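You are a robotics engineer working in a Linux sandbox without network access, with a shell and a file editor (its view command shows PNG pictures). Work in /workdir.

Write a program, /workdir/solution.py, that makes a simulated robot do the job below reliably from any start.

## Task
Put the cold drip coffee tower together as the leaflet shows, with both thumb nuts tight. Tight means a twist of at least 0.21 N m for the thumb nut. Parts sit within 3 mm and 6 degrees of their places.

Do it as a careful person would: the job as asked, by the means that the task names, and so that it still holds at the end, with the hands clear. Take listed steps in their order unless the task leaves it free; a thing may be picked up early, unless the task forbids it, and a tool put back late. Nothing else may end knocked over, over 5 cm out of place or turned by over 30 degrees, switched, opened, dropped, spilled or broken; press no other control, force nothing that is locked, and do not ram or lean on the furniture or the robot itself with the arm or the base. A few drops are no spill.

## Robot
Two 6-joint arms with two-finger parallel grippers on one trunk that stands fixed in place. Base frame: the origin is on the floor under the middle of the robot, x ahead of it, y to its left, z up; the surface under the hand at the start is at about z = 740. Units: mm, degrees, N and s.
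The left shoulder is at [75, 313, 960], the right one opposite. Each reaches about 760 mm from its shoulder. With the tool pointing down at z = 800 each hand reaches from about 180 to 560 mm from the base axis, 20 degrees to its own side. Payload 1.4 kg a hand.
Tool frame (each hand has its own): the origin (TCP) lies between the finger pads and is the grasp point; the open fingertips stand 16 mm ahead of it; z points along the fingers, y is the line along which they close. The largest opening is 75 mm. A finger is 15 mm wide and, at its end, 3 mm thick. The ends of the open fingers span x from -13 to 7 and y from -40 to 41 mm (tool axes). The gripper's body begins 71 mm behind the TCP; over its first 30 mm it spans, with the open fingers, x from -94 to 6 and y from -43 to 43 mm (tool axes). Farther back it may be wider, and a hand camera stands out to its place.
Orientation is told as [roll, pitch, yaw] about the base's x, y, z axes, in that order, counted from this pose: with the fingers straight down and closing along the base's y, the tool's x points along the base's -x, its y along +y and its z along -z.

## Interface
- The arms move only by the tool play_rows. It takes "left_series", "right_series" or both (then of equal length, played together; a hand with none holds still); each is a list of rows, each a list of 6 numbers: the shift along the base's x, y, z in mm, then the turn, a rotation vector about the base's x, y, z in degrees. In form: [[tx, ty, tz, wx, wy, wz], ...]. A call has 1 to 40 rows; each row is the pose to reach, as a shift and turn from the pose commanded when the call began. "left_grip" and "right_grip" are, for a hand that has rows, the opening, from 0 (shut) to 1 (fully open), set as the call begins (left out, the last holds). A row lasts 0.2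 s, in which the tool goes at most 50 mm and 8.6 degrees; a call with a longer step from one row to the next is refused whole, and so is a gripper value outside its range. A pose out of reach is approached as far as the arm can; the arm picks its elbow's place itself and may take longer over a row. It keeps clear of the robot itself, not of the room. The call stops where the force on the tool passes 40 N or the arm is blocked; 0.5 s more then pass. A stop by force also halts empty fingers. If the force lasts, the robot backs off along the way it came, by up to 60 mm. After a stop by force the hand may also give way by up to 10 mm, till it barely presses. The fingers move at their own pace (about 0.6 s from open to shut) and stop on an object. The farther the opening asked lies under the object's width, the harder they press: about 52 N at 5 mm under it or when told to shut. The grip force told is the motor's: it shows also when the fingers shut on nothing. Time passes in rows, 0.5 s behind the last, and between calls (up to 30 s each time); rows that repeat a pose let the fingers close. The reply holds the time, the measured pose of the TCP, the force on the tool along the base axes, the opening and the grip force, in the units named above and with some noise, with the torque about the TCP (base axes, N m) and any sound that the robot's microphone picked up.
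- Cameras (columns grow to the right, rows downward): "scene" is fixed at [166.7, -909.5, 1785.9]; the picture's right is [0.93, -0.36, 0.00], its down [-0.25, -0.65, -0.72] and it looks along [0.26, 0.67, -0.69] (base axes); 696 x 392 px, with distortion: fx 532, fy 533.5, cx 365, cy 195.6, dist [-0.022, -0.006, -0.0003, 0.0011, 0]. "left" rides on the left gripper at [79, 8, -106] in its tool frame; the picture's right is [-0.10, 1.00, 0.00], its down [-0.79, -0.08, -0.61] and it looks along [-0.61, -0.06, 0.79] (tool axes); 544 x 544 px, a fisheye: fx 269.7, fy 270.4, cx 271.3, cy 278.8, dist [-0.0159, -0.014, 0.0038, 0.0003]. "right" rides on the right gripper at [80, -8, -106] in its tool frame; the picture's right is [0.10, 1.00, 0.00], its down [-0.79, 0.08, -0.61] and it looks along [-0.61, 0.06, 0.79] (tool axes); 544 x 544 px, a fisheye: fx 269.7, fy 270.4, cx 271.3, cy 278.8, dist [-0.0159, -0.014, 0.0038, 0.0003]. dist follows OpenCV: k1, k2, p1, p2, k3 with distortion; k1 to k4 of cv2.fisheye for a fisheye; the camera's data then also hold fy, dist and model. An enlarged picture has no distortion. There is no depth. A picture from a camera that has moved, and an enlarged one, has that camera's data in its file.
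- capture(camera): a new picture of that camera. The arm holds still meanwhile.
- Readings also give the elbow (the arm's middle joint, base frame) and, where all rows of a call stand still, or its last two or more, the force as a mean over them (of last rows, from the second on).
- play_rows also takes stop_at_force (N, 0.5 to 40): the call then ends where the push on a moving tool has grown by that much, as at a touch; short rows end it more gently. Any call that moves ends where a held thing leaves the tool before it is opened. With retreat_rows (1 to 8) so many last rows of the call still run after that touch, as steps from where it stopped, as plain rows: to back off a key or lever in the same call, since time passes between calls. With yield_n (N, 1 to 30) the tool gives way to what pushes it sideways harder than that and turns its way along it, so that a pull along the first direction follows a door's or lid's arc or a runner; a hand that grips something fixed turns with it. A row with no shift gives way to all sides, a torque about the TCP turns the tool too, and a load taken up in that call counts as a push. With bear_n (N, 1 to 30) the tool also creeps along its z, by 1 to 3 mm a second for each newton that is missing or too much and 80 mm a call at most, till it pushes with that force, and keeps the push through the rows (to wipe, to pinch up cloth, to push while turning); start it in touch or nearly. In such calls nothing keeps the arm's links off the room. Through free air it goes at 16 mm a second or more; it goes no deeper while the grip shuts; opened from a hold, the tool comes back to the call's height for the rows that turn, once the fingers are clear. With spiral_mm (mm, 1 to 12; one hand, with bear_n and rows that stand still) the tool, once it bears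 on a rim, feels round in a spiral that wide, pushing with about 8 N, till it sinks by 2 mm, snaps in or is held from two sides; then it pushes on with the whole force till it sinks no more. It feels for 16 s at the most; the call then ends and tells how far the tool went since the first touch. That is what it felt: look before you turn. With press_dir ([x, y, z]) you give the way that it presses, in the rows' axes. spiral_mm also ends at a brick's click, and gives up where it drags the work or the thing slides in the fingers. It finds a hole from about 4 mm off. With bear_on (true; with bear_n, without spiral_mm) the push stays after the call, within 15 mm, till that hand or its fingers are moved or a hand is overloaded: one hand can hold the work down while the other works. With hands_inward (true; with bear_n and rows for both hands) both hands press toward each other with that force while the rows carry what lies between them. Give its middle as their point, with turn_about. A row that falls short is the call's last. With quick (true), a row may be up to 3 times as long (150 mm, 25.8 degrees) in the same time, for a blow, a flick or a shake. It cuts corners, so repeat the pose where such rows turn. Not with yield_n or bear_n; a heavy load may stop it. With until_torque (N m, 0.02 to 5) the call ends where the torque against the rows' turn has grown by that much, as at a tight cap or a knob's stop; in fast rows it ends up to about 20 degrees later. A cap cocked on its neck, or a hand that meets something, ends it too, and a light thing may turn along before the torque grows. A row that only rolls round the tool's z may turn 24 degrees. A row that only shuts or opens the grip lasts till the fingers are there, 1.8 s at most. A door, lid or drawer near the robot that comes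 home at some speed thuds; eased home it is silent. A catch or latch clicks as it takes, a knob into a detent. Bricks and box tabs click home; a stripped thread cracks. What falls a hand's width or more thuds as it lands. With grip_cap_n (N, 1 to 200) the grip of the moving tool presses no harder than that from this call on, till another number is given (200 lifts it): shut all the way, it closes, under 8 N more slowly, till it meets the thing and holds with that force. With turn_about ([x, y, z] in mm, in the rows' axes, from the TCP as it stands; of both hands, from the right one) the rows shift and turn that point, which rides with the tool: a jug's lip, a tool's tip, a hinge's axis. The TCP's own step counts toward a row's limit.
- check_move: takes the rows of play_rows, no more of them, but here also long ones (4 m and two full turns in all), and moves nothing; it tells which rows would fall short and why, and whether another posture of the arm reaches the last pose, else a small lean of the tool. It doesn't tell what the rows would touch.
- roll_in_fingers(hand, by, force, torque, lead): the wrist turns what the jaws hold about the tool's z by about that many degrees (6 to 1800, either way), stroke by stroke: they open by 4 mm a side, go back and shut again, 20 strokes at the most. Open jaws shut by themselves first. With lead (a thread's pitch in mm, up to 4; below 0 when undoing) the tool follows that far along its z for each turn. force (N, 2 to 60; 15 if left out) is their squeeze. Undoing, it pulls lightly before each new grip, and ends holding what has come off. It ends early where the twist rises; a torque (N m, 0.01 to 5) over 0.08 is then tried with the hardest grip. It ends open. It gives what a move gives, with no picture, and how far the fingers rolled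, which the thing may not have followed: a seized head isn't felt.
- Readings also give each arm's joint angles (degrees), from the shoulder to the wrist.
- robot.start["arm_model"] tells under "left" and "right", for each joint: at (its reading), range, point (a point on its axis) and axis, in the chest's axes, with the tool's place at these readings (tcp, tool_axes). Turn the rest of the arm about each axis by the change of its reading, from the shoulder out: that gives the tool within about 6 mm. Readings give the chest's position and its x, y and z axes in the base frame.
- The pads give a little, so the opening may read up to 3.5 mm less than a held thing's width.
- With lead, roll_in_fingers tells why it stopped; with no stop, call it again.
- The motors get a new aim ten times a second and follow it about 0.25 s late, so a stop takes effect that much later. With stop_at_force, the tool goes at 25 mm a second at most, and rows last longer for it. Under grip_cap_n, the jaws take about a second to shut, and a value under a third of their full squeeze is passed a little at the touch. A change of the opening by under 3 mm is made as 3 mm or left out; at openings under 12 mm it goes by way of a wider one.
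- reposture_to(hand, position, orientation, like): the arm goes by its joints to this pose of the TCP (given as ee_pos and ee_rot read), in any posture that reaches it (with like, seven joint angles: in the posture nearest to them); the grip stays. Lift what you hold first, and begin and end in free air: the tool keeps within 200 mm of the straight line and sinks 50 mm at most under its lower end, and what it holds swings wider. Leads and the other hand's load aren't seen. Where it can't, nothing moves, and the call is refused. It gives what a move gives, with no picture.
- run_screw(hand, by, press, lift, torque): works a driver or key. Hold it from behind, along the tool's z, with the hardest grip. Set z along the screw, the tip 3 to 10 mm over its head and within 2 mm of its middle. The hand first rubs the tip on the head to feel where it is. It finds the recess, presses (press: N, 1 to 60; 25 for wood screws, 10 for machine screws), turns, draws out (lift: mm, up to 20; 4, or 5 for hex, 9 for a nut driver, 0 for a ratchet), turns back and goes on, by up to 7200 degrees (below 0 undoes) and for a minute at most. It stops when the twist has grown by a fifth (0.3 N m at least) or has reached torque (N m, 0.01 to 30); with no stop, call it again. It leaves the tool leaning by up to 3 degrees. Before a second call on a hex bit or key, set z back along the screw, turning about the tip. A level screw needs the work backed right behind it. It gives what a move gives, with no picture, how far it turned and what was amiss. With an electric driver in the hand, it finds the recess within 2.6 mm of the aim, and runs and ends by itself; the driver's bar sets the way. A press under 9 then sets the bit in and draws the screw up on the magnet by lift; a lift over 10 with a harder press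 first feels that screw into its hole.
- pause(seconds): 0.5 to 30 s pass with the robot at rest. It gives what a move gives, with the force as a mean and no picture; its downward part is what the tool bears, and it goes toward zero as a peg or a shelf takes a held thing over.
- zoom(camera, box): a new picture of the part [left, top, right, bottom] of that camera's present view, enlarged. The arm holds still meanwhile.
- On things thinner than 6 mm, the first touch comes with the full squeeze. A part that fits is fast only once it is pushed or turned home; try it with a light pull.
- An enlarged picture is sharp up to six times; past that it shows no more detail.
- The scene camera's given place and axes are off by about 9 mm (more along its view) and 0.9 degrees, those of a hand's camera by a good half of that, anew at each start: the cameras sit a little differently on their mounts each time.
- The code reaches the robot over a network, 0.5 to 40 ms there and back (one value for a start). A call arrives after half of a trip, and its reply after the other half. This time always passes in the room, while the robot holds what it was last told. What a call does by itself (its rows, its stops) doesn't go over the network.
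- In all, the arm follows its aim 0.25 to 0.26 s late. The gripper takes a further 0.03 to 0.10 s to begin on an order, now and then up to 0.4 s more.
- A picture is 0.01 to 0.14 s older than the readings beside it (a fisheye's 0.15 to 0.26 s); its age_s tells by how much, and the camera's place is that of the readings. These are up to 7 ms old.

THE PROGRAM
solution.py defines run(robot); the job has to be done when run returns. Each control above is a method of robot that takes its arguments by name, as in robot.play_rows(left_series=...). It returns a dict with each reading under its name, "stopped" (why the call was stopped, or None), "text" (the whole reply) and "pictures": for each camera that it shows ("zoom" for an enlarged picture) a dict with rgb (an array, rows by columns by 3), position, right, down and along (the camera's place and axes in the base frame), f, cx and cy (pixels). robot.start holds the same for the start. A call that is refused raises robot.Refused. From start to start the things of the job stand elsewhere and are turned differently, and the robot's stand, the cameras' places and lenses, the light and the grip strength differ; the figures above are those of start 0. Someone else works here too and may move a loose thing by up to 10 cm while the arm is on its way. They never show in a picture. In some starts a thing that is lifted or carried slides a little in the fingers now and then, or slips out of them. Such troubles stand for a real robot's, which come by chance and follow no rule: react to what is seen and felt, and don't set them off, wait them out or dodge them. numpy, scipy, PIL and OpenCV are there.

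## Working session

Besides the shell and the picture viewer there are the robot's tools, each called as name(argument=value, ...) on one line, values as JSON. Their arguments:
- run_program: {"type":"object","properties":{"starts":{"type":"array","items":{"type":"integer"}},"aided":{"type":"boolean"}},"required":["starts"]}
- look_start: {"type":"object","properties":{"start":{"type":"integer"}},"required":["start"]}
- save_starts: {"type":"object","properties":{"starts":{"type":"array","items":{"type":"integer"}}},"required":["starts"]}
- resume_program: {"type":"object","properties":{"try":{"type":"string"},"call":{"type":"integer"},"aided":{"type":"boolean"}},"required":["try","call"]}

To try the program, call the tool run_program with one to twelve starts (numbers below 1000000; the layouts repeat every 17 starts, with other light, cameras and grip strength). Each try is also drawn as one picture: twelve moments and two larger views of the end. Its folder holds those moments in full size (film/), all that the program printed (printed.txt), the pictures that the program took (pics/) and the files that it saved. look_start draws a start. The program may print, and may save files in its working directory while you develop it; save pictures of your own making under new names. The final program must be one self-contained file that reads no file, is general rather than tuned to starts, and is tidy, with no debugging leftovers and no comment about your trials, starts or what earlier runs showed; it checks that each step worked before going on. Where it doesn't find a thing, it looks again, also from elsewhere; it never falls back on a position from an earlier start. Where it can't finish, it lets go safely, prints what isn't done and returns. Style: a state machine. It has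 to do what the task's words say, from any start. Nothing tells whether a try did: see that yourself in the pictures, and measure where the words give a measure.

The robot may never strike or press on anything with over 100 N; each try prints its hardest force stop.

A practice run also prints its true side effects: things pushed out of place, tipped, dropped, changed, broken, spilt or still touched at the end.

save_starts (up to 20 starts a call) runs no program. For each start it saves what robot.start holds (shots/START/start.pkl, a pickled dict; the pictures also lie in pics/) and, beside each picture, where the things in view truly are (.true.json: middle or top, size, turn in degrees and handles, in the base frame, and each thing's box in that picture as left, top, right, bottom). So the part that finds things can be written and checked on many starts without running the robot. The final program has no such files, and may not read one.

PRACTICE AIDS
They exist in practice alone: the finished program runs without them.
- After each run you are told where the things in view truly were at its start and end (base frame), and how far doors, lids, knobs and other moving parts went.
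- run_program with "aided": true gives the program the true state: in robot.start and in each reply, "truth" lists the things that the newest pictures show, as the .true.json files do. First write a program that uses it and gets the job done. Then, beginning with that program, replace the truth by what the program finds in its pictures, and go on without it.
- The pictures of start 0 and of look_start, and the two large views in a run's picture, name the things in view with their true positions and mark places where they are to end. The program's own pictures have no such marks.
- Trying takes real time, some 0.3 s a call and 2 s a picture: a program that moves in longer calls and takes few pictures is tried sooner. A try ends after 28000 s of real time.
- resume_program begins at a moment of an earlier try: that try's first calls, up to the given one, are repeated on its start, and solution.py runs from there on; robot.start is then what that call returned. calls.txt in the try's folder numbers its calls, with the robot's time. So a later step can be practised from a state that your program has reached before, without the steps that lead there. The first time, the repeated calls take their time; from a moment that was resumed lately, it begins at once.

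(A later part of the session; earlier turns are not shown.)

run_program(starts=[85,70,60,63,66], aided=true)

```text
start 85: the program ran to its end; ended at 108 s after 135 calls; force stops 0; side effects: none; picture: runs/049_start85/film.png
truly, at the start (base frame, mm): dripper base middle [457.0, -9.0, 853.0], turned 156.0 degrees; pillar sleeve middle [468.0, 311.0, 791.0], turned -89.0 degrees; pillar sleeve middle [452.0, -326.0, 791.0], turned -88.0 degrees; dripper shelf middle [708.0, 332.0, 753.0], turned 107.0 degrees; pillar sleeve middle [469.0, 241.0, 791.0], turned -89.0 degrees; pillar sleeve middle [449.0, -256.0, 791.0], turned -88.0 degrees; dripper shelf middle [569.0, 244.0, 754.0], turned -90.0 degrees; small carafe middle [560.0, -350.0, 781.0], turned -39.0 degrees; filter cup middle [541.0, -180.0, 776.0], turned -85.0 degrees; coffee sieve middle [589.0, -251.0, 772.0], turned -88.0 degrees; dripper tank middle [665.0, -160.0, 789.0], turned -121.0 degrees; knobbed lid middle [506.0, -262.0, 763.0], turned 4.0 degrees; thumb nut middle [447.0, 177.0, 756.0], turned 152.0 degrees; thumb nut middle [650.0, -234.0, 756.0], turned -11.0 degrees; dripper frame board middle [569.0, 244.0, 753.0], turned -89.0 degrees; dripper cup board middle [549.0, -253.0, 753.0], turned -88.0 degrees
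truly, at the end (base frame, mm): dripper base middle [457.0, -9.0, 853.0], turned 156.0 degrees; pillar sleeve middle [468.0, 311.0, 791.0], turned -89.0 degrees; pillar sleeve middle [452.0, -326.0, 791.0], turned -88.0 degrees; dripper shelf middle [708.0, 332.0, 753.0], turned 107.0 degrees; pillar sleeve middle [469.0, 241.0, 791.0], turned -89.0 degrees; pillar sleeve middle [449.0, -256.0, 791.0], turned -88.0 degrees; dripper shelf middle [570.0, 246.0, 754.0], turned -89.0 degrees; small carafe middle [560.0, -350.0, 781.0], turned -39.0 degrees; filter cup middle [541.0, -180.0, 776.0], turned -85.0 degrees; coffee sieve middle [589.0, -251.0, 772.0], turned -88.0 degrees; dripper tank middle [665.0, -160.0, 789.0], turned -121.0 degrees; knobbed lid middle [506.0, -262.0, 763.0], turned 4.0 degrees; thumb nut middle [447.0, 177.0, 756.0], turned 152.0 degrees; thumb nut middle [650.0, -234.0, 756.0], turned -11.0 degrees; dripper frame board middle [569.0, 244.0, 753.0], turned -89.0 degrees; dripper cup board middle [549.0, -253.0, 753.0], turned -88.0 degrees

start 70: the program ran to its end; ended at 229 s after 191 calls; force stops 0; side effects: none; picture: runs/049_start70/film.png
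truly, at the start (base frame, mm): dripper base middle [476.0, -4.0, 853.0], turned 2.0 degrees; pillar sleeve middle [447.0, 330.0, 791.0], turned -86.0 degrees; pillar sleeve middle [468.0, -272.0, 791.0], turned -91.0 degrees; dripper shelf middle [664.0, 305.0, 754.0], turned -66.0 degrees; pillar sleeve middle [453.0, 260.0, 791.0], turned -86.0 degrees; pillar sleeve middle [470.0, -202.0, 791.0], turned -91.0 degrees; dripper shelf middle [537.0, 166.0, 754.0], turned 88.0 degrees; small carafe middle [531.0, -115.0, 781.0], turned -10.0 degrees; filter cup middle [746.0, -234.0, 766.0], turned -76.0 degrees; coffee sieve middle [429.0, -327.0, 769.0], turned -176.0 degrees; dripper tank middle [697.0, -131.0, 789.0], turned 62.0 degrees; knobbed lid middle [572.0, -225.0, 763.0], turned -99.0 degrees; thumb nut middle [516.0, 401.0, 748.0], turned 78.0 degrees; thumb nut middle [445.0, -152.0, 756.0], turned 7.0 degrees; dripper frame board middle [552.0, 267.0, 753.0], turned -86.0 degrees; tea towel middle [152.0, -800.0, 880.0], its own corners [[-63.0, -642.0, 880.0], [-66.0, -942.0, 881.0], [357.0, -951.0, 880.0], [359.0, -651.0, 880.0]], 100% lying open
truly, at the end (base frame, mm): dripper base middle [476.0, -4.0, 853.0], turned 2.0 degrees; pillar sleeve middle [448.0, 329.0, 791.0], turned -86.0 degrees; pillar sleeve middle [468.0, -272.0, 791.0], turned -91.0 degrees; dripper shelf middle [664.0, 305.0, 754.0], turned -66.0 degrees; pillar sleeve middle [453.0, 260.0, 791.0], turned -86.0 degrees; pillar sleeve middle [470.0, -202.0, 791.0], turned -91.0 degrees; dripper shelf middle [559.0, 162.0, 754.0], turned 78.0 degrees; small carafe middle [531.0, -115.0, 781.0], turned -10.0 degrees; filter cup middle [746.0, -234.0, 766.0], turned -76.0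 degrees; coffee sieve middle [429.0, -327.0, 769.0], turned -176.0 degrees; dripper tank middle [697.0, -131.0, 789.0], turned 62.0 degrees; knobbed lid middle [572.0, -225.0, 763.0], turned -99.0 degrees; thumb nut middle [516.0, 401.0, 748.0], turned 78.0 degrees; thumb nut middle [445.0, -152.0, 756.0], turned 7.0 degrees; dripper frame board middle [553.0, 267.0, 753.0], turned -86.0 degrees; leaflet middle [855.0, 40.0, 873.0], turned -88.0 degrees

start 60: the program ran to its end; ended at 1028 s after 651 calls; force stops 0; side effects: none; picture: runs/049_start60/film.png
truly, at the start (base frame, mm): dripper base middle [488.0, -11.0, 853.0], turned -165.0 degrees; pillar sleeve middle [477.0, 265.0, 791.0], turned -87.0 degrees; pillar sleeve middle [478.0, -333.0, 791.0], turned -87.0 degrees; dripper shelf middle [685.0, 177.0, 754.0], turned 73.0 degrees; pillar sleeve middle [480.0, 195.0, 791.0], turned -87.0 degrees; pillar sleeve middle [475.0, -263.0, 791.0], turned -87.0 degrees; dripper shelf middle [580.0, 200.0, 754.0], turned -88.0 degrees; small carafe middle [521.0, -178.0, 781.0], turned 77.0 degrees; filter cup middle [682.0, -327.0, 776.0], turned 15.0 degrees; coffee sieve middle [568.0, -259.0, 772.0], turned 10.0 degrees; dripper tank middle [689.0, -227.0, 789.0], turned 44.0 degrees; knobbed lid middle [560.0, -346.0, 763.0], turned -77.0 degrees; thumb nut middle [433.0, 223.0, 751.0], turned -75.0 degrees; thumb nut middle [448.0, -144.0, 750.0], turned 85.0 degrees; dripper frame board middle [580.0, 200.0, 753.0], turned -87.0 degrees; dripper cup board middle [575.0, -259.0, 753.0], turned -87.0 degrees
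truly, at the end (base frame, mm): dripper base middle [488.0, -11.0, 853.0], turned -165.0 degrees; pillar sleeve middle [480.0, 262.0, 791.0], turned -86.0 degrees; pillar sleeve middle [478.0, -333.0, 791.0], turned -87.0 degrees; dripper shelf middle [688.0, 175.0, 754.0], turned 73.0 degrees; pillar sleeve middle [484.0, 191.0, 791.0], turned -88.0 degrees; pillar sleeve middle [475.0, -263.0, 791.0], turned -87.0 degrees; dripper shelf middle [571.0, 212.0, 754.0], turned -84.0 degrees; small carafe middle [521.0, -178.0, 781.0], turned 77.0 degrees; filter cup middle [682.0, -327.0, 776.0], turned 15.0 degrees; coffee sieve middle [568.0, -259.0, 772.0], turned 10.0 degrees; dripper tank middle [689.0, -227.0, 789.0], turned 44.0 degrees; knobbed lid middle [560.0, -346.0, 763.0], turned -77.0 degrees; thumb nut middle [433.0, 223.0, 751.0], turned -75.0 degrees; thumb nut middle [448.0, -144.0, 750.0], turned 85.0 degrees; dripper frame board middle [584.0, 197.0, 753.0], turned -87.0 degrees; dripper cup board middle [575.0, -259.0, 753.0], turned -87.0 degrees

start 63: the program ran to its end; ended at 101 s after 136 calls; force stops 0; side effects: none; picture: runs/049_start63/film.png
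truly, at the start (base frame, mm): dripper base middle [480.0, 85.0, 853.0], turned -14.0 degrees; pillar sleeve middle [471.0, 374.0, 791.0], turned -91.0 degrees; pillar sleeve middle [437.0, -216.0, 791.0], turned -96.0 degrees; dripper shelf middle [655.0, 238.0, 754.0], turned 94.0 degrees; pillar sleeve middle [470.0, 304.0, 791.0], turned -91.0 degrees; pillar sleeve middle [444.0, -146.0, 791.0], turned -96.0 degrees; dripper shelf middle [570.0, 302.0, 754.0], turned -92.0 degrees; small carafe middle [553.0, -85.0, 781.0], turned 112.0 degrees; filter cup middle [645.0, -174.0, 776.0], turned 170.0 degrees; coffee sieve middle [673.0, -72.0, 772.0], turned 170.0 degrees; dripper tank middle [606.0, -247.0, 789.0], turned -11.0 degrees; knobbed lid middle [486.0, -271.0, 761.0], turned -95.0 degrees; thumb nut middle [420.0, 256.0, 753.0], turned 85.0 degrees; thumb nut middle [489.0, -33.0, 752.0], turned -127.0 degrees; dripper frame board middle [570.0, 302.0, 753.0], turned -91.0 degrees; tea towel middle [152.0, -750.0, 880.0], its own corners [[-63.0, -592.0, 880.0], [-66.0, -892.0, 881.0], [357.0, -901.0, 880.0], [359.0, -601.0, 880.0]], 100% lying open
truly, at the end (base frame, mm): dripper base middle [480.0, 85.0, 853.0], turned -14.0 degrees; pillar sleeve middle [471.0, 374.0, 791.0], turned -91.0 degrees; pillar sleeve middle [437.0, -216.0, 791.0], turned -96.0 degrees; dripper shelf middle [655.0, 238.0, 754.0], turned 94.0 degrees; pillar sleeve middle [470.0, 304.0, 791.0], turned -91.0 degrees; pillar sleeve middle [444.0, -146.0, 791.0], turned -96.0 degrees; dripper shelf middle [571.0, 304.0, 754.0], turned -92.0 degrees; small carafe middle [553.0, -85.0, 781.0], turned 112.0 degrees; filter cup middle [645.0, -174.0, 776.0], turned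 170.0 degrees; coffee sieve middle [673.0, -72.0, 772.0], turned 170.0 degrees; dripper tank middle [606.0, -247.0, 789.0], turned -11.0 degrees; knobbed lid middle [486.0, -271.0, 761.0], turned -95.0 degrees; thumb nut middle [420.0, 256.0, 753.0], turned 85.0 degrees; thumb nut middle [489.0, -33.0, 752.0], turned -127.0 degrees; dripper frame board middle [570.0, 302.0, 753.0], turned -91.0 degrees; leaflet middle [869.0, 200.0, 873.0], turned -91.0 degrees

start 66: the program ran to its end; ended at 105 s after 134 calls; force stops 0; side effects: none; picture: runs/049_start66/film.png
truly, at the start (base frame, mm): dripper base middle [411.0, 41.0, 853.0], turned 10.0 degrees; pillar sleeve middle [430.0, 343.0, 791.0], turned -88.0 degrees; pillar sleeve middle [426.0, -267.0, 791.0], turned -93.0 degrees; dripper shelf middle [647.0, 259.0, 754.0], turned 79.0 degrees; pillar sleeve middle [432.0, 273.0, 791.0], turned -88.0 degrees; pillar sleeve middle [430.0, -197.0, 791.0], turned -93.0 degrees; dripper shelf middle [532.0, 276.0, 754.0], turned -89.0 degrees; small carafe middle [502.0, -118.0, 781.0], turned -43.0 degrees; filter cup middle [657.0, -254.0, 776.0], turned 133.0 degrees; coffee sieve middle [570.0, -205.0, 772.0], turned -93.0 degrees; dripper tank middle [658.0, -119.0, 789.0], turned -119.0 degrees; knobbed lid middle [531.0, -289.0, 763.0], turned 50.0 degrees; thumb nut middle [376.0, 312.0, 748.0], turned 63.0 degrees; thumb nut middle [389.0, -105.0, 751.0], turned 107.0 degrees; dripper frame board middle [532.0, 276.0, 753.0], turned -88.0 degrees; dripper cup board middle [530.0, -203.0, 753.0], turned -93.0 degrees
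truly, at the end (base frame, mm): dripper base middle [411.0, 41.0, 853.0], turned 10.0 degrees; pillar sleeve middle [430.0, 343.0, 791.0], turned -88.0 degrees; pillar sleeve middle [426.0, -267.0, 791.0], turned -93.0 degrees; dripper shelf middle [647.0, 259.0, 754.0], turned 79.0 degrees; pillar sleeve middle [432.0, 273.0, 791.0], turned -88.0 degrees; pillar sleeve middle [430.0, -197.0, 791.0], turned -93.0 degrees; dripper shelf middle [534.0, 279.0, 754.0], turned -89.0 degrees; small carafe middle [502.0, -118.0, 781.0], turned -43.0 degrees; filter cup middle [657.0, -254.0, 776.0], turned 133.0 degrees; coffee sieve middle [570.0, -205.0, 772.0], turned -93.0 degrees; dripper tank middle [658.0, -119.0, 789.0], turned -119.0 degrees; knobbed lid middle [531.0, -289.0, 763.0], turned 50.0 degrees; thumb nut middle [376.0, 312.0, 748.0], turned 63.0 degrees; thumb nut middle [389.0, -105.0, 751.0], turned 107.0 degrees; dripper frame board middle [532.0, 277.0, 753.0], turned -88.0 degrees; dripper cup board middle [530.0, -203.0, 753.0], turned -93.0 degrees
```

```bash
cd /workdir && ls runs | grep ^049 && cat dev/x9.py && for d in runs/049_*; do echo == $d; grep -E "X |released|gripped|held|touched|Trace|Error" $d/log.txt | cut -c1-170 | head -70; done
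```

```text
049_start60
049_start63
049_start66
049_start70
049_start85
def run(robot):
    global SPREADING_FORCE
    job=Job(robot); job.survey(); hands=job.hands; rng=np.random.default_rng(int(robot.start['left_ee_pos'][0]*10))
    thing=min(job.room.loose(SHELF),key=lambda t:t.middle[0])
    combos=list(product((22,30,36),(4,8,15),(-2,0,2))); rng.shuffle(combos)
    for pitch,SPREADING_FORCE,fwd in combos:
        SPREADING_FORCE=float(SPREADING_FORCE)
        holds=job.planner.holds(thing,Goal(thing.pose,grips=[g for g in GRIPS[SHELF] if g.name[1]==pitch]))
        if not holds: log('X',pitch,'none'); continue
        (arm,_),(cost,take,g)=min(holds.items(),key=lambda kv:kv[1][0])
        g2=g._replace(pose=shift(fwd*hinge(g.name[0],2)[:,0])@g.pose); take=take@inverse(g.pose)@g2.pose
        log('X begin',pitch,SPREADING_FORCE,fwd,g.name[0])
        job.move=Move(0,arm,g2,take,take,Goal(thing.pose,then=thing.pose)); job.thing=thing
        try:
            hands.take(thing,job.move,25); o1=arm.opening; place=thing.pose
            for k in range(2): hands.wiggle(arm,4,0)
            o2=arm.opening
            hands.eyes.measure_held([View(arm)],False)
            arm.slide(hands.tool_for(arm,raised(place,-4)),0.2); arm.slide(arm.tool,0.2,lag=pushing(2)); hands.let_go(arm)
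            thing.pose=place
            log('X ok',o1,o2)
        except Setback as e:
            log('X FAIL',e); job.recover()
            if arm.held: hands.let_go(arm)
            if thing.lost: job.searches=0; job.search()
== runs/049_start60
[117 29s] X begin 22 8.0 2 120.0
[126 71s] touched [ 0.1  0.6 -4.3  0.   0.1 -0.1] [-0.1  0.6  4.1]
[127 76s] gripped 26.4 [ 0.3  0.5  0.3  0.1 -0.1 -0.1]
[132 95s] held [0.84] [0.81] [-0.1  1.  -0.3 -0.1 -0.1] [0. 0. 0.] 26.4
[135 100s] released 14.4 [ 0.9 -0.2 -0.5 -0.  -0.3  0. ]
[138 106s] X ok 26.4 26.4
[138 106s] X begin 36 4.0 2 120.0
[147 114s] touched [ 2.3 -0.6 -1.2 -0.1 -0.6 -0.1] [-0.9 -1.   3.4]
[148 120s] gripped 27.2 [ 1.  -0.5  0.2 -0.3 -0.2 -0. ]
[150 130s] X FAIL the shelf has slipped out of the fingers
[175 144s] X begin 36 15.0 0 45.0
[184 155s] touched [ 1.4 -0.3 -1.1 -0.1 -0.4 -0. ] [0.4 0.5 2. ]
[185 156s] gripped 35.2 [ 1.4  0.1 -0.3  0.1 -0.1  0.1]
[187 160s] X FAIL the fingers have missed the shelf
[210 171s] X begin 36 4.0 0 0.0
[218 186s] touched [ 0.6 -0.5 -0.8  0.   0.1  0.1] [-2.8  1.6  3.4]
[219 192s] gripped 29.2 [ 0.7 -0.3  1.1 -0.1  0.2 -0. ]
[224 210s] held [0.83] [0.69] [ 0.5  0.1 -0.9 -1.6  0.2] [0. 0. 0.] 29.6
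[227 215s] released 11.6 [ 1.5 -0.8 -1.4  0.   0.2 -0.1]
[228 217s] X ok 29.2 29.6
[228 217s] X begin 36 8.0 -2 45.0
[239 229s] touched [ 1.6 -0.4 -2.6 -0.1 -0.4  0. ] [-2.   0.8  3.7]
[240 234s] gripped 28.8 [ 1.2 -0.5  0.8 -0.2 -0.2  0.2]
[245 253s] held [0.8] [0.54] [ 1.8  1.2 -0.7 -1.3 -2.2] [0. 0. 0.] 29.2
[248 258s] released 14.4 [ 1.1 -0.5 -1.5 -0.1 -0.3 -0. ]
[249 260s] X ok 29.2 29.2
[249 260s] X begin 36 4.0 -2 30.0
[259 270s] touched [-0.  -0.2 -1.1 -0.  -0.1  0. ] [-0.9  0.6  4. ]
[260 276s] gripped 24.0 [ 3.  -0.2  0.8 -0.1 -0.8 -0. ]
[265 294s] held [0.81] [0.68] [ 2.4  0.6 -0.7  0.2 -0.4] [0. 0. 0.] 24.8
[268 299s] released 12.8 [ 0.3  0.1 -0.7  0.  -0.1 -0. ]
[269 301s] X ok 24.0 24.8
[269 301s] X begin 22 4.0 -2 120.0
[281 318s] touched [ 0.3  0.2 -1.6  0.  -0.1  0.1] [-2.6 -0.2  3.7]
[282 323s] gripped 24.4 [ 0.6  0.9  0.4  0.3 -0.1 -0. ]
[287 342s] held [0.9] [0.58] [-0.4  0.4 -0.7 -0.3 -0. ] [0. 0. 0.] 24.8
[290 346s] released 12.8 [ 1.7 -0.5 -0.8 -0.1 -0.7  0.1]
[291 348s] X ok 24.4 24.8
[291 348s] X begin 30 15.0 0 30.0
[299 358s] touched [ 0.8 -0.3 -1.8 -0.1 -0.1  0.2] [0.3 0.2 4.7]
[300 364s] gripped 27.2 [ 1.6 -0.9  0.3 -0.4 -0.7 -0. ]
[305 383s] held [0.8] [0.72] [ 0.9 -0.1 -0.8 -1.  -0.5] [0. 0. 0.] 27.6
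[308 388s] released 12.8 [ 0.4 -0.5 -0.8 -0.1 -0.2  0. ]
[309 389s] X ok 27.2 27.6
[309 389s] X begin 30 4.0 -2 120.0
[318 401s] touched [ 1.3 -0.1 -1.6  0.  -0.3  0. ] [-0.8  0.3  3.7]
[319 407s] gripped 25.2 [ 1.8  0.3  0.6  0.5 -0.6  0.2]
[324 425s] held [0.89] [0.58] [ 0.3 -0.5 -0.3  0.1  0.1] [0. 0. 0.] 26.0
[327 430s] released 14.0 [ 0.4  0.4 -1.4  0.2 -0.2  0.1]
[328 431s] X ok 25.6 26.0
[328 431s] X begin 36 15.0 2 45.0
[338 445s] touched [ 1.4 -0.1 -2.9 -0.1 -0.4  0. ] [-1.5  1.   2.3]
[339 450s] gripped 28.8 [ 1.7 -0.1  0.2 -0.1 -0.3 -0. ]
[344 469s] held [0.82] [0.58] [ 4.1 -2.4 -0.8 -2.  -2.2] [0. 0. 0.] 29.2
[347 474s] released 14.8 [ 1.1 -0.2 -1.2 -0.   0.3  0. ]
[348 475s] X ok 29.2 29.2
[348 475s] X begin 22 15.0 0 135.0
[359 489s] touched [ 0.6 -0.4 -2.5 -0.  -0.  -0. ] [-3.1  0.9  1.9]
[360 495s] gripped 28.8 [ 0.4  0.1 -0.1  0.   0.1 -0.1]
[365 514s] held [0.89] [0.55] [ 0.1 -0.9 -1.  -0.  -0.1] [0. 0. 0.] 28.8
[368 518s] released 13.6 [ 1.9 -0.5 -0.1 -0.1 -0.2 -0. ]
[369 519s] X ok 28.8 28.8
[369 519s] X begin 30 4.0 0 90.0
[378 529s] touched [ 2.7 -1.  -1.8 -0.1 -0.7 -0. ] [ 2.2 -0.2  0. ]
[379 535s] gripped 29.2 [ 3.   0.4  0.6  0.1 -0.8  0. ]
[384 554s] held [0.8] [0.4] [ 4.6 -1.5  0.2 -0.5 -0.9] [0. 0. 0.] 29.2
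[387 558s] released 11.2 [ 0.5  0.5 -0.6  0.3 -0.2  0.4]
[388 560s] X ok 29.2 29.2
[388 560s] X begin 36 8.0 0 45.0
[399 572s] touched [ 2.  -0.5 -1.1 -0.1 -0.4 -0.1] [-0.9 -0.2  2. ]
== runs/049_start63
[117 29s] X begin 22 15.0 2 120.0
[126 71s] touched [ 1.2  0.2 -0.7  0.  -0.2 -0.2] [0.3 0.1 3.3]
[127 77s] gripped 25.9 [0.1 0.5 0.2 0.2 0.2 0.1]
[132 95s] held [0.81] [0.79] [ 0.2  0.6 -0.4 -0.1  0. ] [0. 0. 0.] 26.2
[135 100s] released 14.2 [ 0.2  0.  -0.6  0.2  0.2  0. ]
[136 101s] X ok 26.0 26.2
[136 101s] X 36 none
[136 101s] X 22 none
[136 101s] X 22 none
[136 101s] X 30 none
[136 101s] X 36 none
[136 101s] X 30 none
[136 101s] X 22 none
[136 101s] X 22 none
[136 101s] X 30 none
[136 101s] X 22 none
[136 101s] X 36 none
[136 101s] X 36 none
[136 101s] X 22 none
[136 101s] X 36 none
[136 101s] X 36 none
[136 101s] X 30 none
[136 101s] X 30 none
[136 101s] X 22 none
[136 101s] X 22 none
[136 101s] X 30 none
[136 101s] X 36 none
[136 101s] X 36 none
[136 101s] X 36 none
[136 101s] X 30 none
[136 101s] X 30 none
[136 101s] X 30 none
== runs/049_start66
[115 32s] X begin 22 15.0 2 120.0
[124 74s] touched [ 0.2  0.3 -2.7  0.  -0.2 -0. ] [-1.7  0.   4.7]
[125 80s] gripped 25.3 [ 1.1 -0.2  0.2 -0.1 -0.1 -0.1]
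[130 99s] held [0.86] [0.82] [ 0.7 -0.  -0.8  0.1 -0. ] [0. 0. 0.] 25.5
[133 104s] released 13.6 [ 0.3  0.9 -0.7  0.3 -0.  -0. ]
[134 105s] X ok 25.3 25.5
[134 105s] X 22 none
[134 105s] X 22 none
[134 105s] X 36 none
[134 105s] X 22 none
[134 105s] X 36 none
[134 105s] X 36 none
[134 105s] X 22 none
[134 105s] X 36 none
[134 105s] X 30 none
[134 105s] X 30 none
[134 105s] X 22 none
[134 105s] X 30 none
[134 105s] X 30 none
[134 105s] X 36 none
[134 105s] X 30 none
[134 105s] X 36 none
[134 105s] X 22 none
[134 105s] X 22 none
[134 105s] X 30 none
[134 105s] X 30 none
[134 105s] X 36 none
[134 105s] X 22 none
[134 105s] X 30 none
[134 105s] X 36 none
[134 105s] X 36 none
[134 105s] X 30 none
== runs/049_start70
[117 34s] X begin 36 4.0 2 75.0
[126 76s] touched [ 2.2 -0.7 -1.4 -0.2 -0.5  0. ] [-1.2  0.4  2. ]
[127 82s] gripped 27.8 [ 2.6 -1.8  1.1 -0.6 -0.7 -0. ]
[133 100s] held [0.6] [1.0] [-8.5  2.1 -9.   5.3 20.4] [0. 0. 0.] 30.2
[136 110s] released 12.2 [-0.3 -0.2 -2.5 -0.1  0.2 -0. ]
[137 112s] X ok 30.2 30.2
[137 112s] X begin 30 15.0 -2 75.0
[144 120s] touched [ 1.9 -0.6 -3.4 -0.2 -0.5  0.1] [-0.8  0.2  1. ]
[145 125s] gripped 26.0 [ 0.5 -0.8  0.1 -0.2  0.1 -0.1]
[150 144s] held [0.79] [0.83] [-0.1 -0.1 -1.4  0.4  0.1] [0. 0. 0.] 26.5
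[153 149s] released 13.0 [ 0.2 -0.6 -0.7 -0.2 -0.   0. ]
[154 150s] X ok 26.0 26.5
[154 150s] X begin 30 4.0 2 90.0
[163 159s] touched [ 1.7 -0.4 -1.3 -0.1 -0.5 -0. ] [-0.6 -0.1  1.9]
[164 165s] gripped 29.0 [ 0.6 -0.7  0.1 -0.  -0.2 -0. ]
[169 184s] held [0.8] [0.83] [ 3.2 -1.5 -1.3  0.6 -0.4] [0. 0. 0.] 29.0
[172 189s] released 14.0 [ 0.8 -0.1 -0.7  0.  -0.2  0.1]
[173 190s] X ok 29.0 29.0
[173 190s] X begin 30 4.0 0 75.0
[181 198s] touched [ 1.2 -0.2 -3.8 -0.1 -0.2  0.1] [-2.4  0.   1.9]
[182 204s] gripped 27.0 [ 0.  -0.1  0.1 -0.   0.   0. ]
[187 223s] held [0.78] [0.83] [ 0.3  0.6 -1.2 -0.7 -1. ] [0. 0. 0.] 27.4
[190 228s] released 12.4 [ 0.3 -0.2 -0.6  0.  -0.  -0. ]
[191 229s] X ok 27.0 27.4
[191 229s] X 36 none
[191 229s] X 36 none
[191 229s] X 30 none
[191 229s] X 36 none
[191 229s] X 30 none
[191 229s] X 30 none
[191 229s] X 22 none
[191 229s] X 22 none
[191 229s] X 36 none
[191 229s] X 36 none
[191 229s] X 36 none
[191 229s] X 22 none
[191 229s] X 30 none
[191 229s] X 30 none
[191 229s] X 36 none
[191 229s] X 22 none
[191 229s] X 22 none
[191 229s] X 30 none
[191 229s] X 22 none
[191 229s] X 22 none
[191 229s] X 36 none
[191 229s] X 22 none
[191 229s] X 22 none
== runs/049_start85
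[117 35s] X begin 22 15.0 0 120.0
[125 77s] touched [ 0.8  0.3 -1.7 -0.  -0.2 -0. ] [-1.  -1.6  2.6]
[126 83s] gripped 26.9 [0.6 1.2 0.5 0.1 0.1 0.1]
[131 102s] held [0.85] [0.8] [-0.4  0.5 -0.7  0.1  0.4] [0. 0. 0.] 27.2
[134 106s] released 13.0 [ 2.6 -0.4 -1.  -0.1 -0.3 -0.2]
[135 108s] X ok 27.0 27.2
[135 108s] X 30 none
[135 108s] X 36 none
[135 108s] X 30 none
[135 108s] X 22 none
[135 108s] X 22 none
[135 108s] X 36 none
[135 108s] X 22 none
[135 108s] X 36 none
[135 108s] X 22 none
[135 108s] X 30 none
[135 108s] X 30 none
[135 108s] X 36 none
[135 108s] X 30 none
[135 108s] X 36 none
[135 108s] X 36 none
[135 108s] X 30 none
[135 108s] X 22 none
[135 108s] X 22 none
[135 108s] X 36 none
[135 108s] X 22 none
[135 108s] X 30 none
[135 108s] X 22 none
[135 108s] X 36 none
[135 108s] X 30 none
[135 108s] X 30 none
[135 108s] X 36 none
```

```bash
cd /workdir && cat src/70_hands.py
```

```text
# ----------------------------------------------------------------------------------------------
# Handling: taking a thing, lining it up over its place, and letting it down.
# ----------------------------------------------------------------------------------------------

def pushing(depth):
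    """The lag with which the hand bears down lightly."""
    return np.array([0, 0, -depth, 0, 0, 0.0])


def stance(arm, x, y, z, course, pitch):
    """A pose on the arm's own side, given as for the left arm."""
    return pose(facing(course * arm.side, pitch), [x, y * arm.side, z])


PARKING = (370, 330, 1020, 0, 20)
CAUGHT_LAG = 11.0
SPREAD, SPREADING_FORCE = 35.0, 15.0  # with much more force, the tapered fingers climb out of a hole


class Hands:
    def __init__(self, room, eyes):
        self.room, self.eyes = room, eyes

    def get_clear(self, arm, narrow):
        """Draws the empty hand back while anything is beside its fingers, or would be as they close."""
        spaces = [Space(self.room, arm, opening) for opening in spaced(narrow, arm.opening + 1, 15)]
        for _ in range(3):
            joints = arm.solve(np.array([arm.tool, drawn_back(arm.tool, 22)]))
            here, there = np.min([space.gaps(joints) for space in spaces], 0)
            if here > 12 or there < min(here - 2, 6):
                break
            self.back_off(arm, drawn_back(arm.tool, 22))
            log('got clear', arm.name, here, there)

    def travel(self, arm, joints, opening):
        """Takes a free way, if there is one. Empty fingers close before it and open after it."""
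        narrow = min(arm.opening, opening)
        if joint_room(joints) <= 0:
            return False
        if not arm.held:
            self.get_clear(arm, narrow)
        path = Space(self.room, arm, narrow).route(joints)
        if path is None or not arm.may_play(arm.aims_along(path)):
            return False
        arm.claims = []
        if narrow < arm.opening - 3:
            arm.grip(narrow)
            if arm.opening > narrow + 4:
                arm.squeezing = True
                raise Setback("something is between the fingers")
        arm.follow(path)
        if opening > narrow + 3:
            arm.grip(opening)
        return True

    @staticmethod
    def crowded(arm, tools):
        return min(between_arms(arm, tool) for tool in tools) < 2.5 * BETWEEN_ARMS

    def go(self, arm, tool, opening=None, then=()):
        """Takes the hand to a pose. The other one makes room for it and for the poses to come."""
        joints, opening = arm.solve(tool), opening or arm.opening
        if self.crowded(arm, [tool, *then]) or not self.travel(arm, joints, opening):
            self.park(arm.twin)
            if not self.travel(arm, joints, opening):
                self.park(arm)
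                if not self.travel(arm, joints, opening):
                    raise Setback("there is no free way")
        arm.claims = list(then)

    def visit(self, arm, tool):
        """Takes the hand to a pose if that is well clear of everything. Tells whether it could."""
        joints, opening = arm.solve(tool), arm.opening if arm.held else FULL_OPENING
        return (Space(self.room, arm, opening).gaps(joints[None])[0] > 14
                and self.travel(arm, joints, opening))

    def park(self, arm):
        parking = stance(arm, *PARKING)
        if norm(difference(parking, arm.tool)) > 20:
            if not self.travel(arm, arm.solve(parking), arm.opening if arm.held else FULL_OPENING):
                raise Setback("there is no free way")

    @staticmethod
    def back_off(arm, tool):
        """Moves the hand straight toward a pose, as far as the arm reaches."""
        path = arm.line(tool)
        path = path[np.minimum.accumulate(joint_room(path)) > 0]
        if len(path):
            arm.follow(path, 0.4)

    def over_tower(self, arm, tool):
        """The pose straight over this one in which the hand and its load are higher than the tower."""
        lowest = apply(tool, hand_corners(arm.opening, arm.held))[:, 2].min()
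        return raised(tool, max(self.room.tower_top + 18 - lowest, 0))

    def watch(self, arm, points, skip=(), across=None, from_above=False):
        """Takes the free hand to where its camera sees the points, if possible across a direction.

        Tells whether there is such a place.
        """
        middle = points.mean(0)
        slopes, distances = (([25, 38, 50, 62], [260, 320, 380, 450]) if from_above
                             else ([42, 55, 68, 80], [220, 260, 300, 350]))
        course, slope, distance = grid(heading(middle - arm.stand) + spaced(-45, 45, 15),
                                       slopes, distances).T
        axes = facing(course, slope - 20 - 10 * from_above)
        eyes = middle - facing(course, slope)[..., 2] * distance[:, None]
        tools = np.vstack([arm.tool[None], pose(axes, eyes - axes @ arm.mount[:3, 3])])
        joints, eyes = arm.solve(tools), apply(tools, arm.mount[:3, 3])
        sight = unit(middle - eyes)
        costs = (strain(joints) / 2 + norm(eyes - middle) / 100
                 + abs(sight[:, 2] + 0.45 + 0.35 * from_above) * 2
                 + angle_between(sight, tools[:, :3, :3] @ [-0.3, 0, 0.95]).clip(15) / 8)
        if across is not None:
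            costs += 3 * dot(sight, across) ** 2
        if from_above:
            costs += self.room.random.random(len(costs)) + 3 * (norm(eyes - eyes[0]) < 60)
        else:
            costs[0] -= 0.7
        space, ranked = Space(self.room, arm, FULL_OPENING), []
        things = [thing for thing in self.room.standing(skip) if norm(thing.middle - middle) < 300]
        for i in np.argsort(costs):
            if costs[i] == np.inf or (len(ranked) > 3 and costs[i] > min(ranked)[0]):
                break
            if space.gaps(joints[i:i + 1])[0] > 14 and (tools[i, 2, 3] > 880 or not from_above):
                hidden = (hand_hides(points, eyes[i], arm.twin.tool, arm.twin.opening)
                          | hand_hides(points, eyes[i], tools[i], FULL_OPENING))
                for thing in things:
                    own = inverse(thing.pose)
                    hidden |= thing.shape.hides(apply(own, points), apply(own, eyes[i]))
                ranked.append((costs[i] + 5 * hidden.mean(), i))
        return any(i == 0 or self.travel(arm, joints[i], FULL_OPENING) for _, i in sorted(ranked)[:4])

    def watch_work(self, arm, place, skip):
        """Has the other hand watch the place that this one works at. Gives the arms that see it."""
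        thing, middle = skip[0], apply(place, skip[0].shape.middle)
        points = apply(place, thing.shape.skin[::5])
        watching = self.watch(arm.twin, np.vstack([points, points - 40 * UP]), skip,
                              unit(middle - apply(arm.tool, arm.mount[:3, 3])))
        if not watching:
            self.park(arm.twin)
        return [arm, arm.twin] if watching else [arm]

    def views_around(self, centre, radius):
        """Some views of the table around a point, from different sides."""
        points = centre * [1, 1, 0] + grid(*[spaced(-radius, radius, 20)] * 2, [TABLE + 20])
        near, far = sorted(self.room.arms, key=lambda arm: norm(arm.stand - centre))
        views, across = [], None
        for arm in (near, far, near, near):
            if (len(views) < 3 and not arm.held and norm(arm.stand - centre) < 750
                    and self.watch(arm, points[::3], (), across, True)):
                views.append(self.eyes.view_of_table(arm, points))
                across = unit(centre - views[-1].eye)
        return views

    def reach_for(self, thing, move):
        """Has a last look at the thing and brings the open fingers to their grip."""
        arm, grip, shape = move.arm, move.grip, thing.shape
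        thing.pose = move.take @ inverse(grip.pose)
        self.go(arm, looking(move.take, grip), grip.opening, [move.take])
        view = View(arm)
        fit = self.eyes.refit_near(view, thing, 14, 4)
        log('take', shape.name, arm.name, 'pitch', angle_between(grip.pose[:3, 2], -UP), fit.quality, fit.in_sight,
            difference(fit.pose, thing.pose, shape.middle), arm.solve(move.take))
        moved = norm(apply(fit.pose, shape.middle) - thing.middle)
        if fit.quality < PLAIN_FIT + moved / 120 / max(len(thing.failed_grips), 1):
            thing.lost = True
            raise Setback(f"the {shape.name} is not where it was")
        planned, thing.pose = thing.pose, nearest_turn(shape, fit.pose, thing.pose)
        if norm(difference(thing.pose, planned, shape.middle) * [1, 1, 0.7, 1.5, 1.5, 1]) > 24:
            thing.pose = self.room.unsunk(shape, thing.pose)
            raise Setback(f"the {shape.name} has moved")
        take = thing.pose @ grip.pose
        arm.settle(take @ shift(grip.retreat), 2.5)
        arm.settle(take, 1.2, 8)
        log('arrived', difference(take, arm.tool))

    def take(self, thing, move, lift):
        arm, grip, shape = move.arm, move.grip, thing.shape
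        self.reach_for(thing, move)
        inside = grip.opening < grip.width
        if inside:  # down to what the shelf lies on: a shallow grip in the hole does not last
            before = arm.tool  # dev
            arm.slide(raised(arm.tool, -8), 0.2)
            log('touched', difference(arm.tool, before), arm.force)
        before = arm.tool
        arm.grip(SPREAD if inside else 0, grip_cap_n=SPREADING_FORCE if inside else 200)
        log('gripped', arm.opening, difference(arm.tool, before))
        if abs(arm.opening - grip.width + 1) > 4.5 or (inside and (arm.tool - before)[2, 3] > 3):
            arm.grip(grip.opening)
            arm.slide(looking(arm.tool, grip), 0.4, lag=pushing(0))
            thing.lost = True
            raise Setback(f"the fingers have missed the {shape.name}")
        thing.in_hand, thing.in_tower = inverse(arm.tool) @ thing.pose, None
        thing.grip, arm.held = grip, thing
        if lift:
            arm.slide(raised(arm.tool, lift), 0.3)

    def drag(self, thing, move):
        """Pulls a shelf over the table with the fingertips in its hole."""
        arm = move.arm
        self.reach_for(thing, move)
        thing.lost = True
        arm.slide(shift((move.put - move.take)[:3, 3]) @ arm.tool, 0.2)
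        thing.pose = move.goal.pose
        arm.slide(raised(arm.tool, 50), 0.4, lag=pushing(0))

    def tool_for(self, arm, place):
        """The pose of the hand that brings what it holds to the place."""
        thing = arm.held
        return nearest_turn(thing.shape, place, arm.tool @ thing.in_hand) @ inverse(thing.in_hand)

    @staticmethod
    def forget_held(arm):
        thing = arm.held
        thing.pose, thing.in_hand, arm.held = arm.tool @ thing.in_hand, None, None

    def let_go(self, arm):
        grip = arm.held.grip
        clear = arm.tool @ shift(grip.retreat + 3 * unit(grip.retreat))
        self.forget_held(arm)
        before = arm.tool  # dev
        try:
            arm.grip(grip.opening)
        except Setback:  # a stop halts the fingers, too
            arm.grip(grip.opening)
        log('released', arm.opening, difference(arm.tool, before))
        # The fingers obey late, so the cap on their force must stay until they have let go.
        arm.slide(clear, 0.4, lag=pushing(0), grip_cap_n=200)
        log('let go', arm.lag)
        if grip.opening < grip.width and norm(arm.lag[:3]) > CAUGHT_LAG:
            self.rock_free(arm)

    @staticmethod
    def rock_free(arm):
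        """Frees a fingertip that has bitten into the wall of a hole."""
        arm.grip(1)
        for axis in [EX, EY, UP] * 5:
            turns = np.outer(5 * np.sin(np.arange(1, 13) * np.pi / 6), axis)
            arm.play(nudged(arm.aim, np.hstack([0 * turns, turns]), UP * FINGER_TIP))
            log('rocked', arm.lag, arm.force)
            if norm(arm.lag[:3]) < CAUGHT_LAG - 3:
                break

    def set_down(self, arm, place):
        """Puts the held thing on the table."""
        thing = arm.held
        tool = place @ inverse(thing.in_hand)
        self.go(arm, raised(tool, 40), then=[tool])
        self.eyes.measure_held([View(arm)], False)
        carry = arm.lag
        self.hold_at(arm, raised(place, 10))
        arm.slide(self.tool_for(arm, raised(place, -8)), 0.15, lag=carry)
        log('set down', (arm.tool @ thing.in_hand - place)[:3, 3], arm.lag - carry)
        arm.slide(arm.tool, 0.2, lag=pushing(2))
        self.let_go(arm)

    def line_up(self, arm, watchers, support, offset, height):
        """Holds the thing so high over its place, which is given in the support's axes.

        Gives the place as the arm has to aim at it.
        """
        eyes, thing = self.eyes, arm.held
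        for round_ in range(5):
            views = eyes.views_of_tower(watchers)
            if not eyes.measure_held(views, round_ > 0):
                raise Setback(f"the {thing.shape.name} cannot be made out in the fingers")
            seen = support.pose
            if support is not eyes.base:
                fit = eyes.measure(views, support, 0.7, 0.3)
                log('support', fit.quality, fit.in_sight, difference(fit.pose, support.pose, UP * support.shape.height))
                seen = fit.pose if fit.quality > PLAIN_FIT else seen
            place = arm.tool @ inverse(views[0].tool) @ seen @ shift(offset)
            tool = self.tool_for(arm, raised(place, height))
            miss = difference(tool, arm.tool, thing.in_hand[:3, 3])
            log('line up', miss)
            if norm(miss[:2]) < 0.8 and norm(miss[3:]) < 1.2 and abs(miss[2]) < 3.5:
                break
            if joint_room(arm.solve(np.array([tool, raised(tool, -height)]))).min() < 0:
                raise Setback(f"the {thing.shape.name} has turned too far in the fingers")
            if norm(miss[:2]) > 6 and miss[2] > -6:
                self.hold_at(arm, raised(place, height + 8))
            self.hold_at(arm, raised(place, height))
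        return place

    def hold_at(self, arm, place):
        """Brings the underside of the held thing to the place, as exactly as the arm can."""
        for _ in range(5):
            tool = self.tool_for(arm, place)
            miss = difference(tool, arm.tool, arm.held.in_hand[:3, 3])
            if norm(miss * [1, 1, 0.15, 0.4, 0.4, 0.6]) < 0.55:
                break
            arm.slide(tool, 0.3)

    def height_over(self, arm, place):
        return apply(inverse(place), apply(arm.tool, arm.held.in_hand[:3, 3]))

    @staticmethod
    def wiggle(arm, reach, sink):
        """Sinks while going to and fro, so that what meets a rim slides over it and finds its way in."""
        count = np.arange(1, 41)
        way = circle(5)[(count - 1) // 8] * np.sin(count * np.pi / 4)[:, None] * reach
        twist = 0 if arm.held.shape.round else reach / 3 * np.sin(count * np.pi * 0.3)
        steps = np.c_[way[:, :2], -sink * count / 40, 0 * way[:, :2], twist + 0 * count]
        arm.play(nudged(arm.aim, steps))

    def lower(self, arm, place, entry, force):
        """Lets the held thing down onto its place, which it enters at the height `entry`.

        Tells whether it got there. force is how many mm of lag may bear on it at the end.
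        """
        carry, self.eyes.pushed = arm.lag, 1.0

        def down_to(height, steer):
            lag = np.r_[arm.lag[:2], carry[2], arm.lag[3:]] if steer else carry
            arm.slide(self.tool_for(arm, raised(place, height)), 0.2, lag=lag)
            log('  down', height - entry, self.height_over(arm, place) - UP * entry, arm.lag - carry, arm.force, arm.opening)
            return self.height_over(arm, place)[2]

        reaches, begun = [2.5, 3.5, 5.0], entry - self.height_over(arm, place)[2]
        depths = [-3, 0, 4, 9, 14, 19, 26, *spaced(26, max(entry, 27), 45)[1:]]
        for depth in [depth for depth in depths if begun - 3 < depth < entry - 1] + [entry + 5]:
            if depth == 14 and arm.held.shape is SLEEVE:
                arm.grip(0, grip_cap_n=5)
            reached = down_to(entry - depth, depth < 10)
            while reached > max(entry - depth + 7, 2.5) and reaches:
                down_to(reached + 2, False)
                self.wiggle(arm, reaches.pop(0), 8)
                log('stirred', self.height_over(arm, place) - UP * entry, arm.lag - carry)
                reached = down_to(entry - depth, False)
            if reached > max(entry - depth + 7, 2.5):
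                break
        if reached < 8:
            arm.slide(self.tool_for(arm, place), 0.2, lag=pushing(force))
            reached = self.height_over(arm, place)[2]
        arm.slide(arm.tool, 0.2, lag=pushing(3) if reached < 8 else carry)
        log('seated', self.height_over(arm, place), arm.lag, arm.force)
        return reached < 8
```

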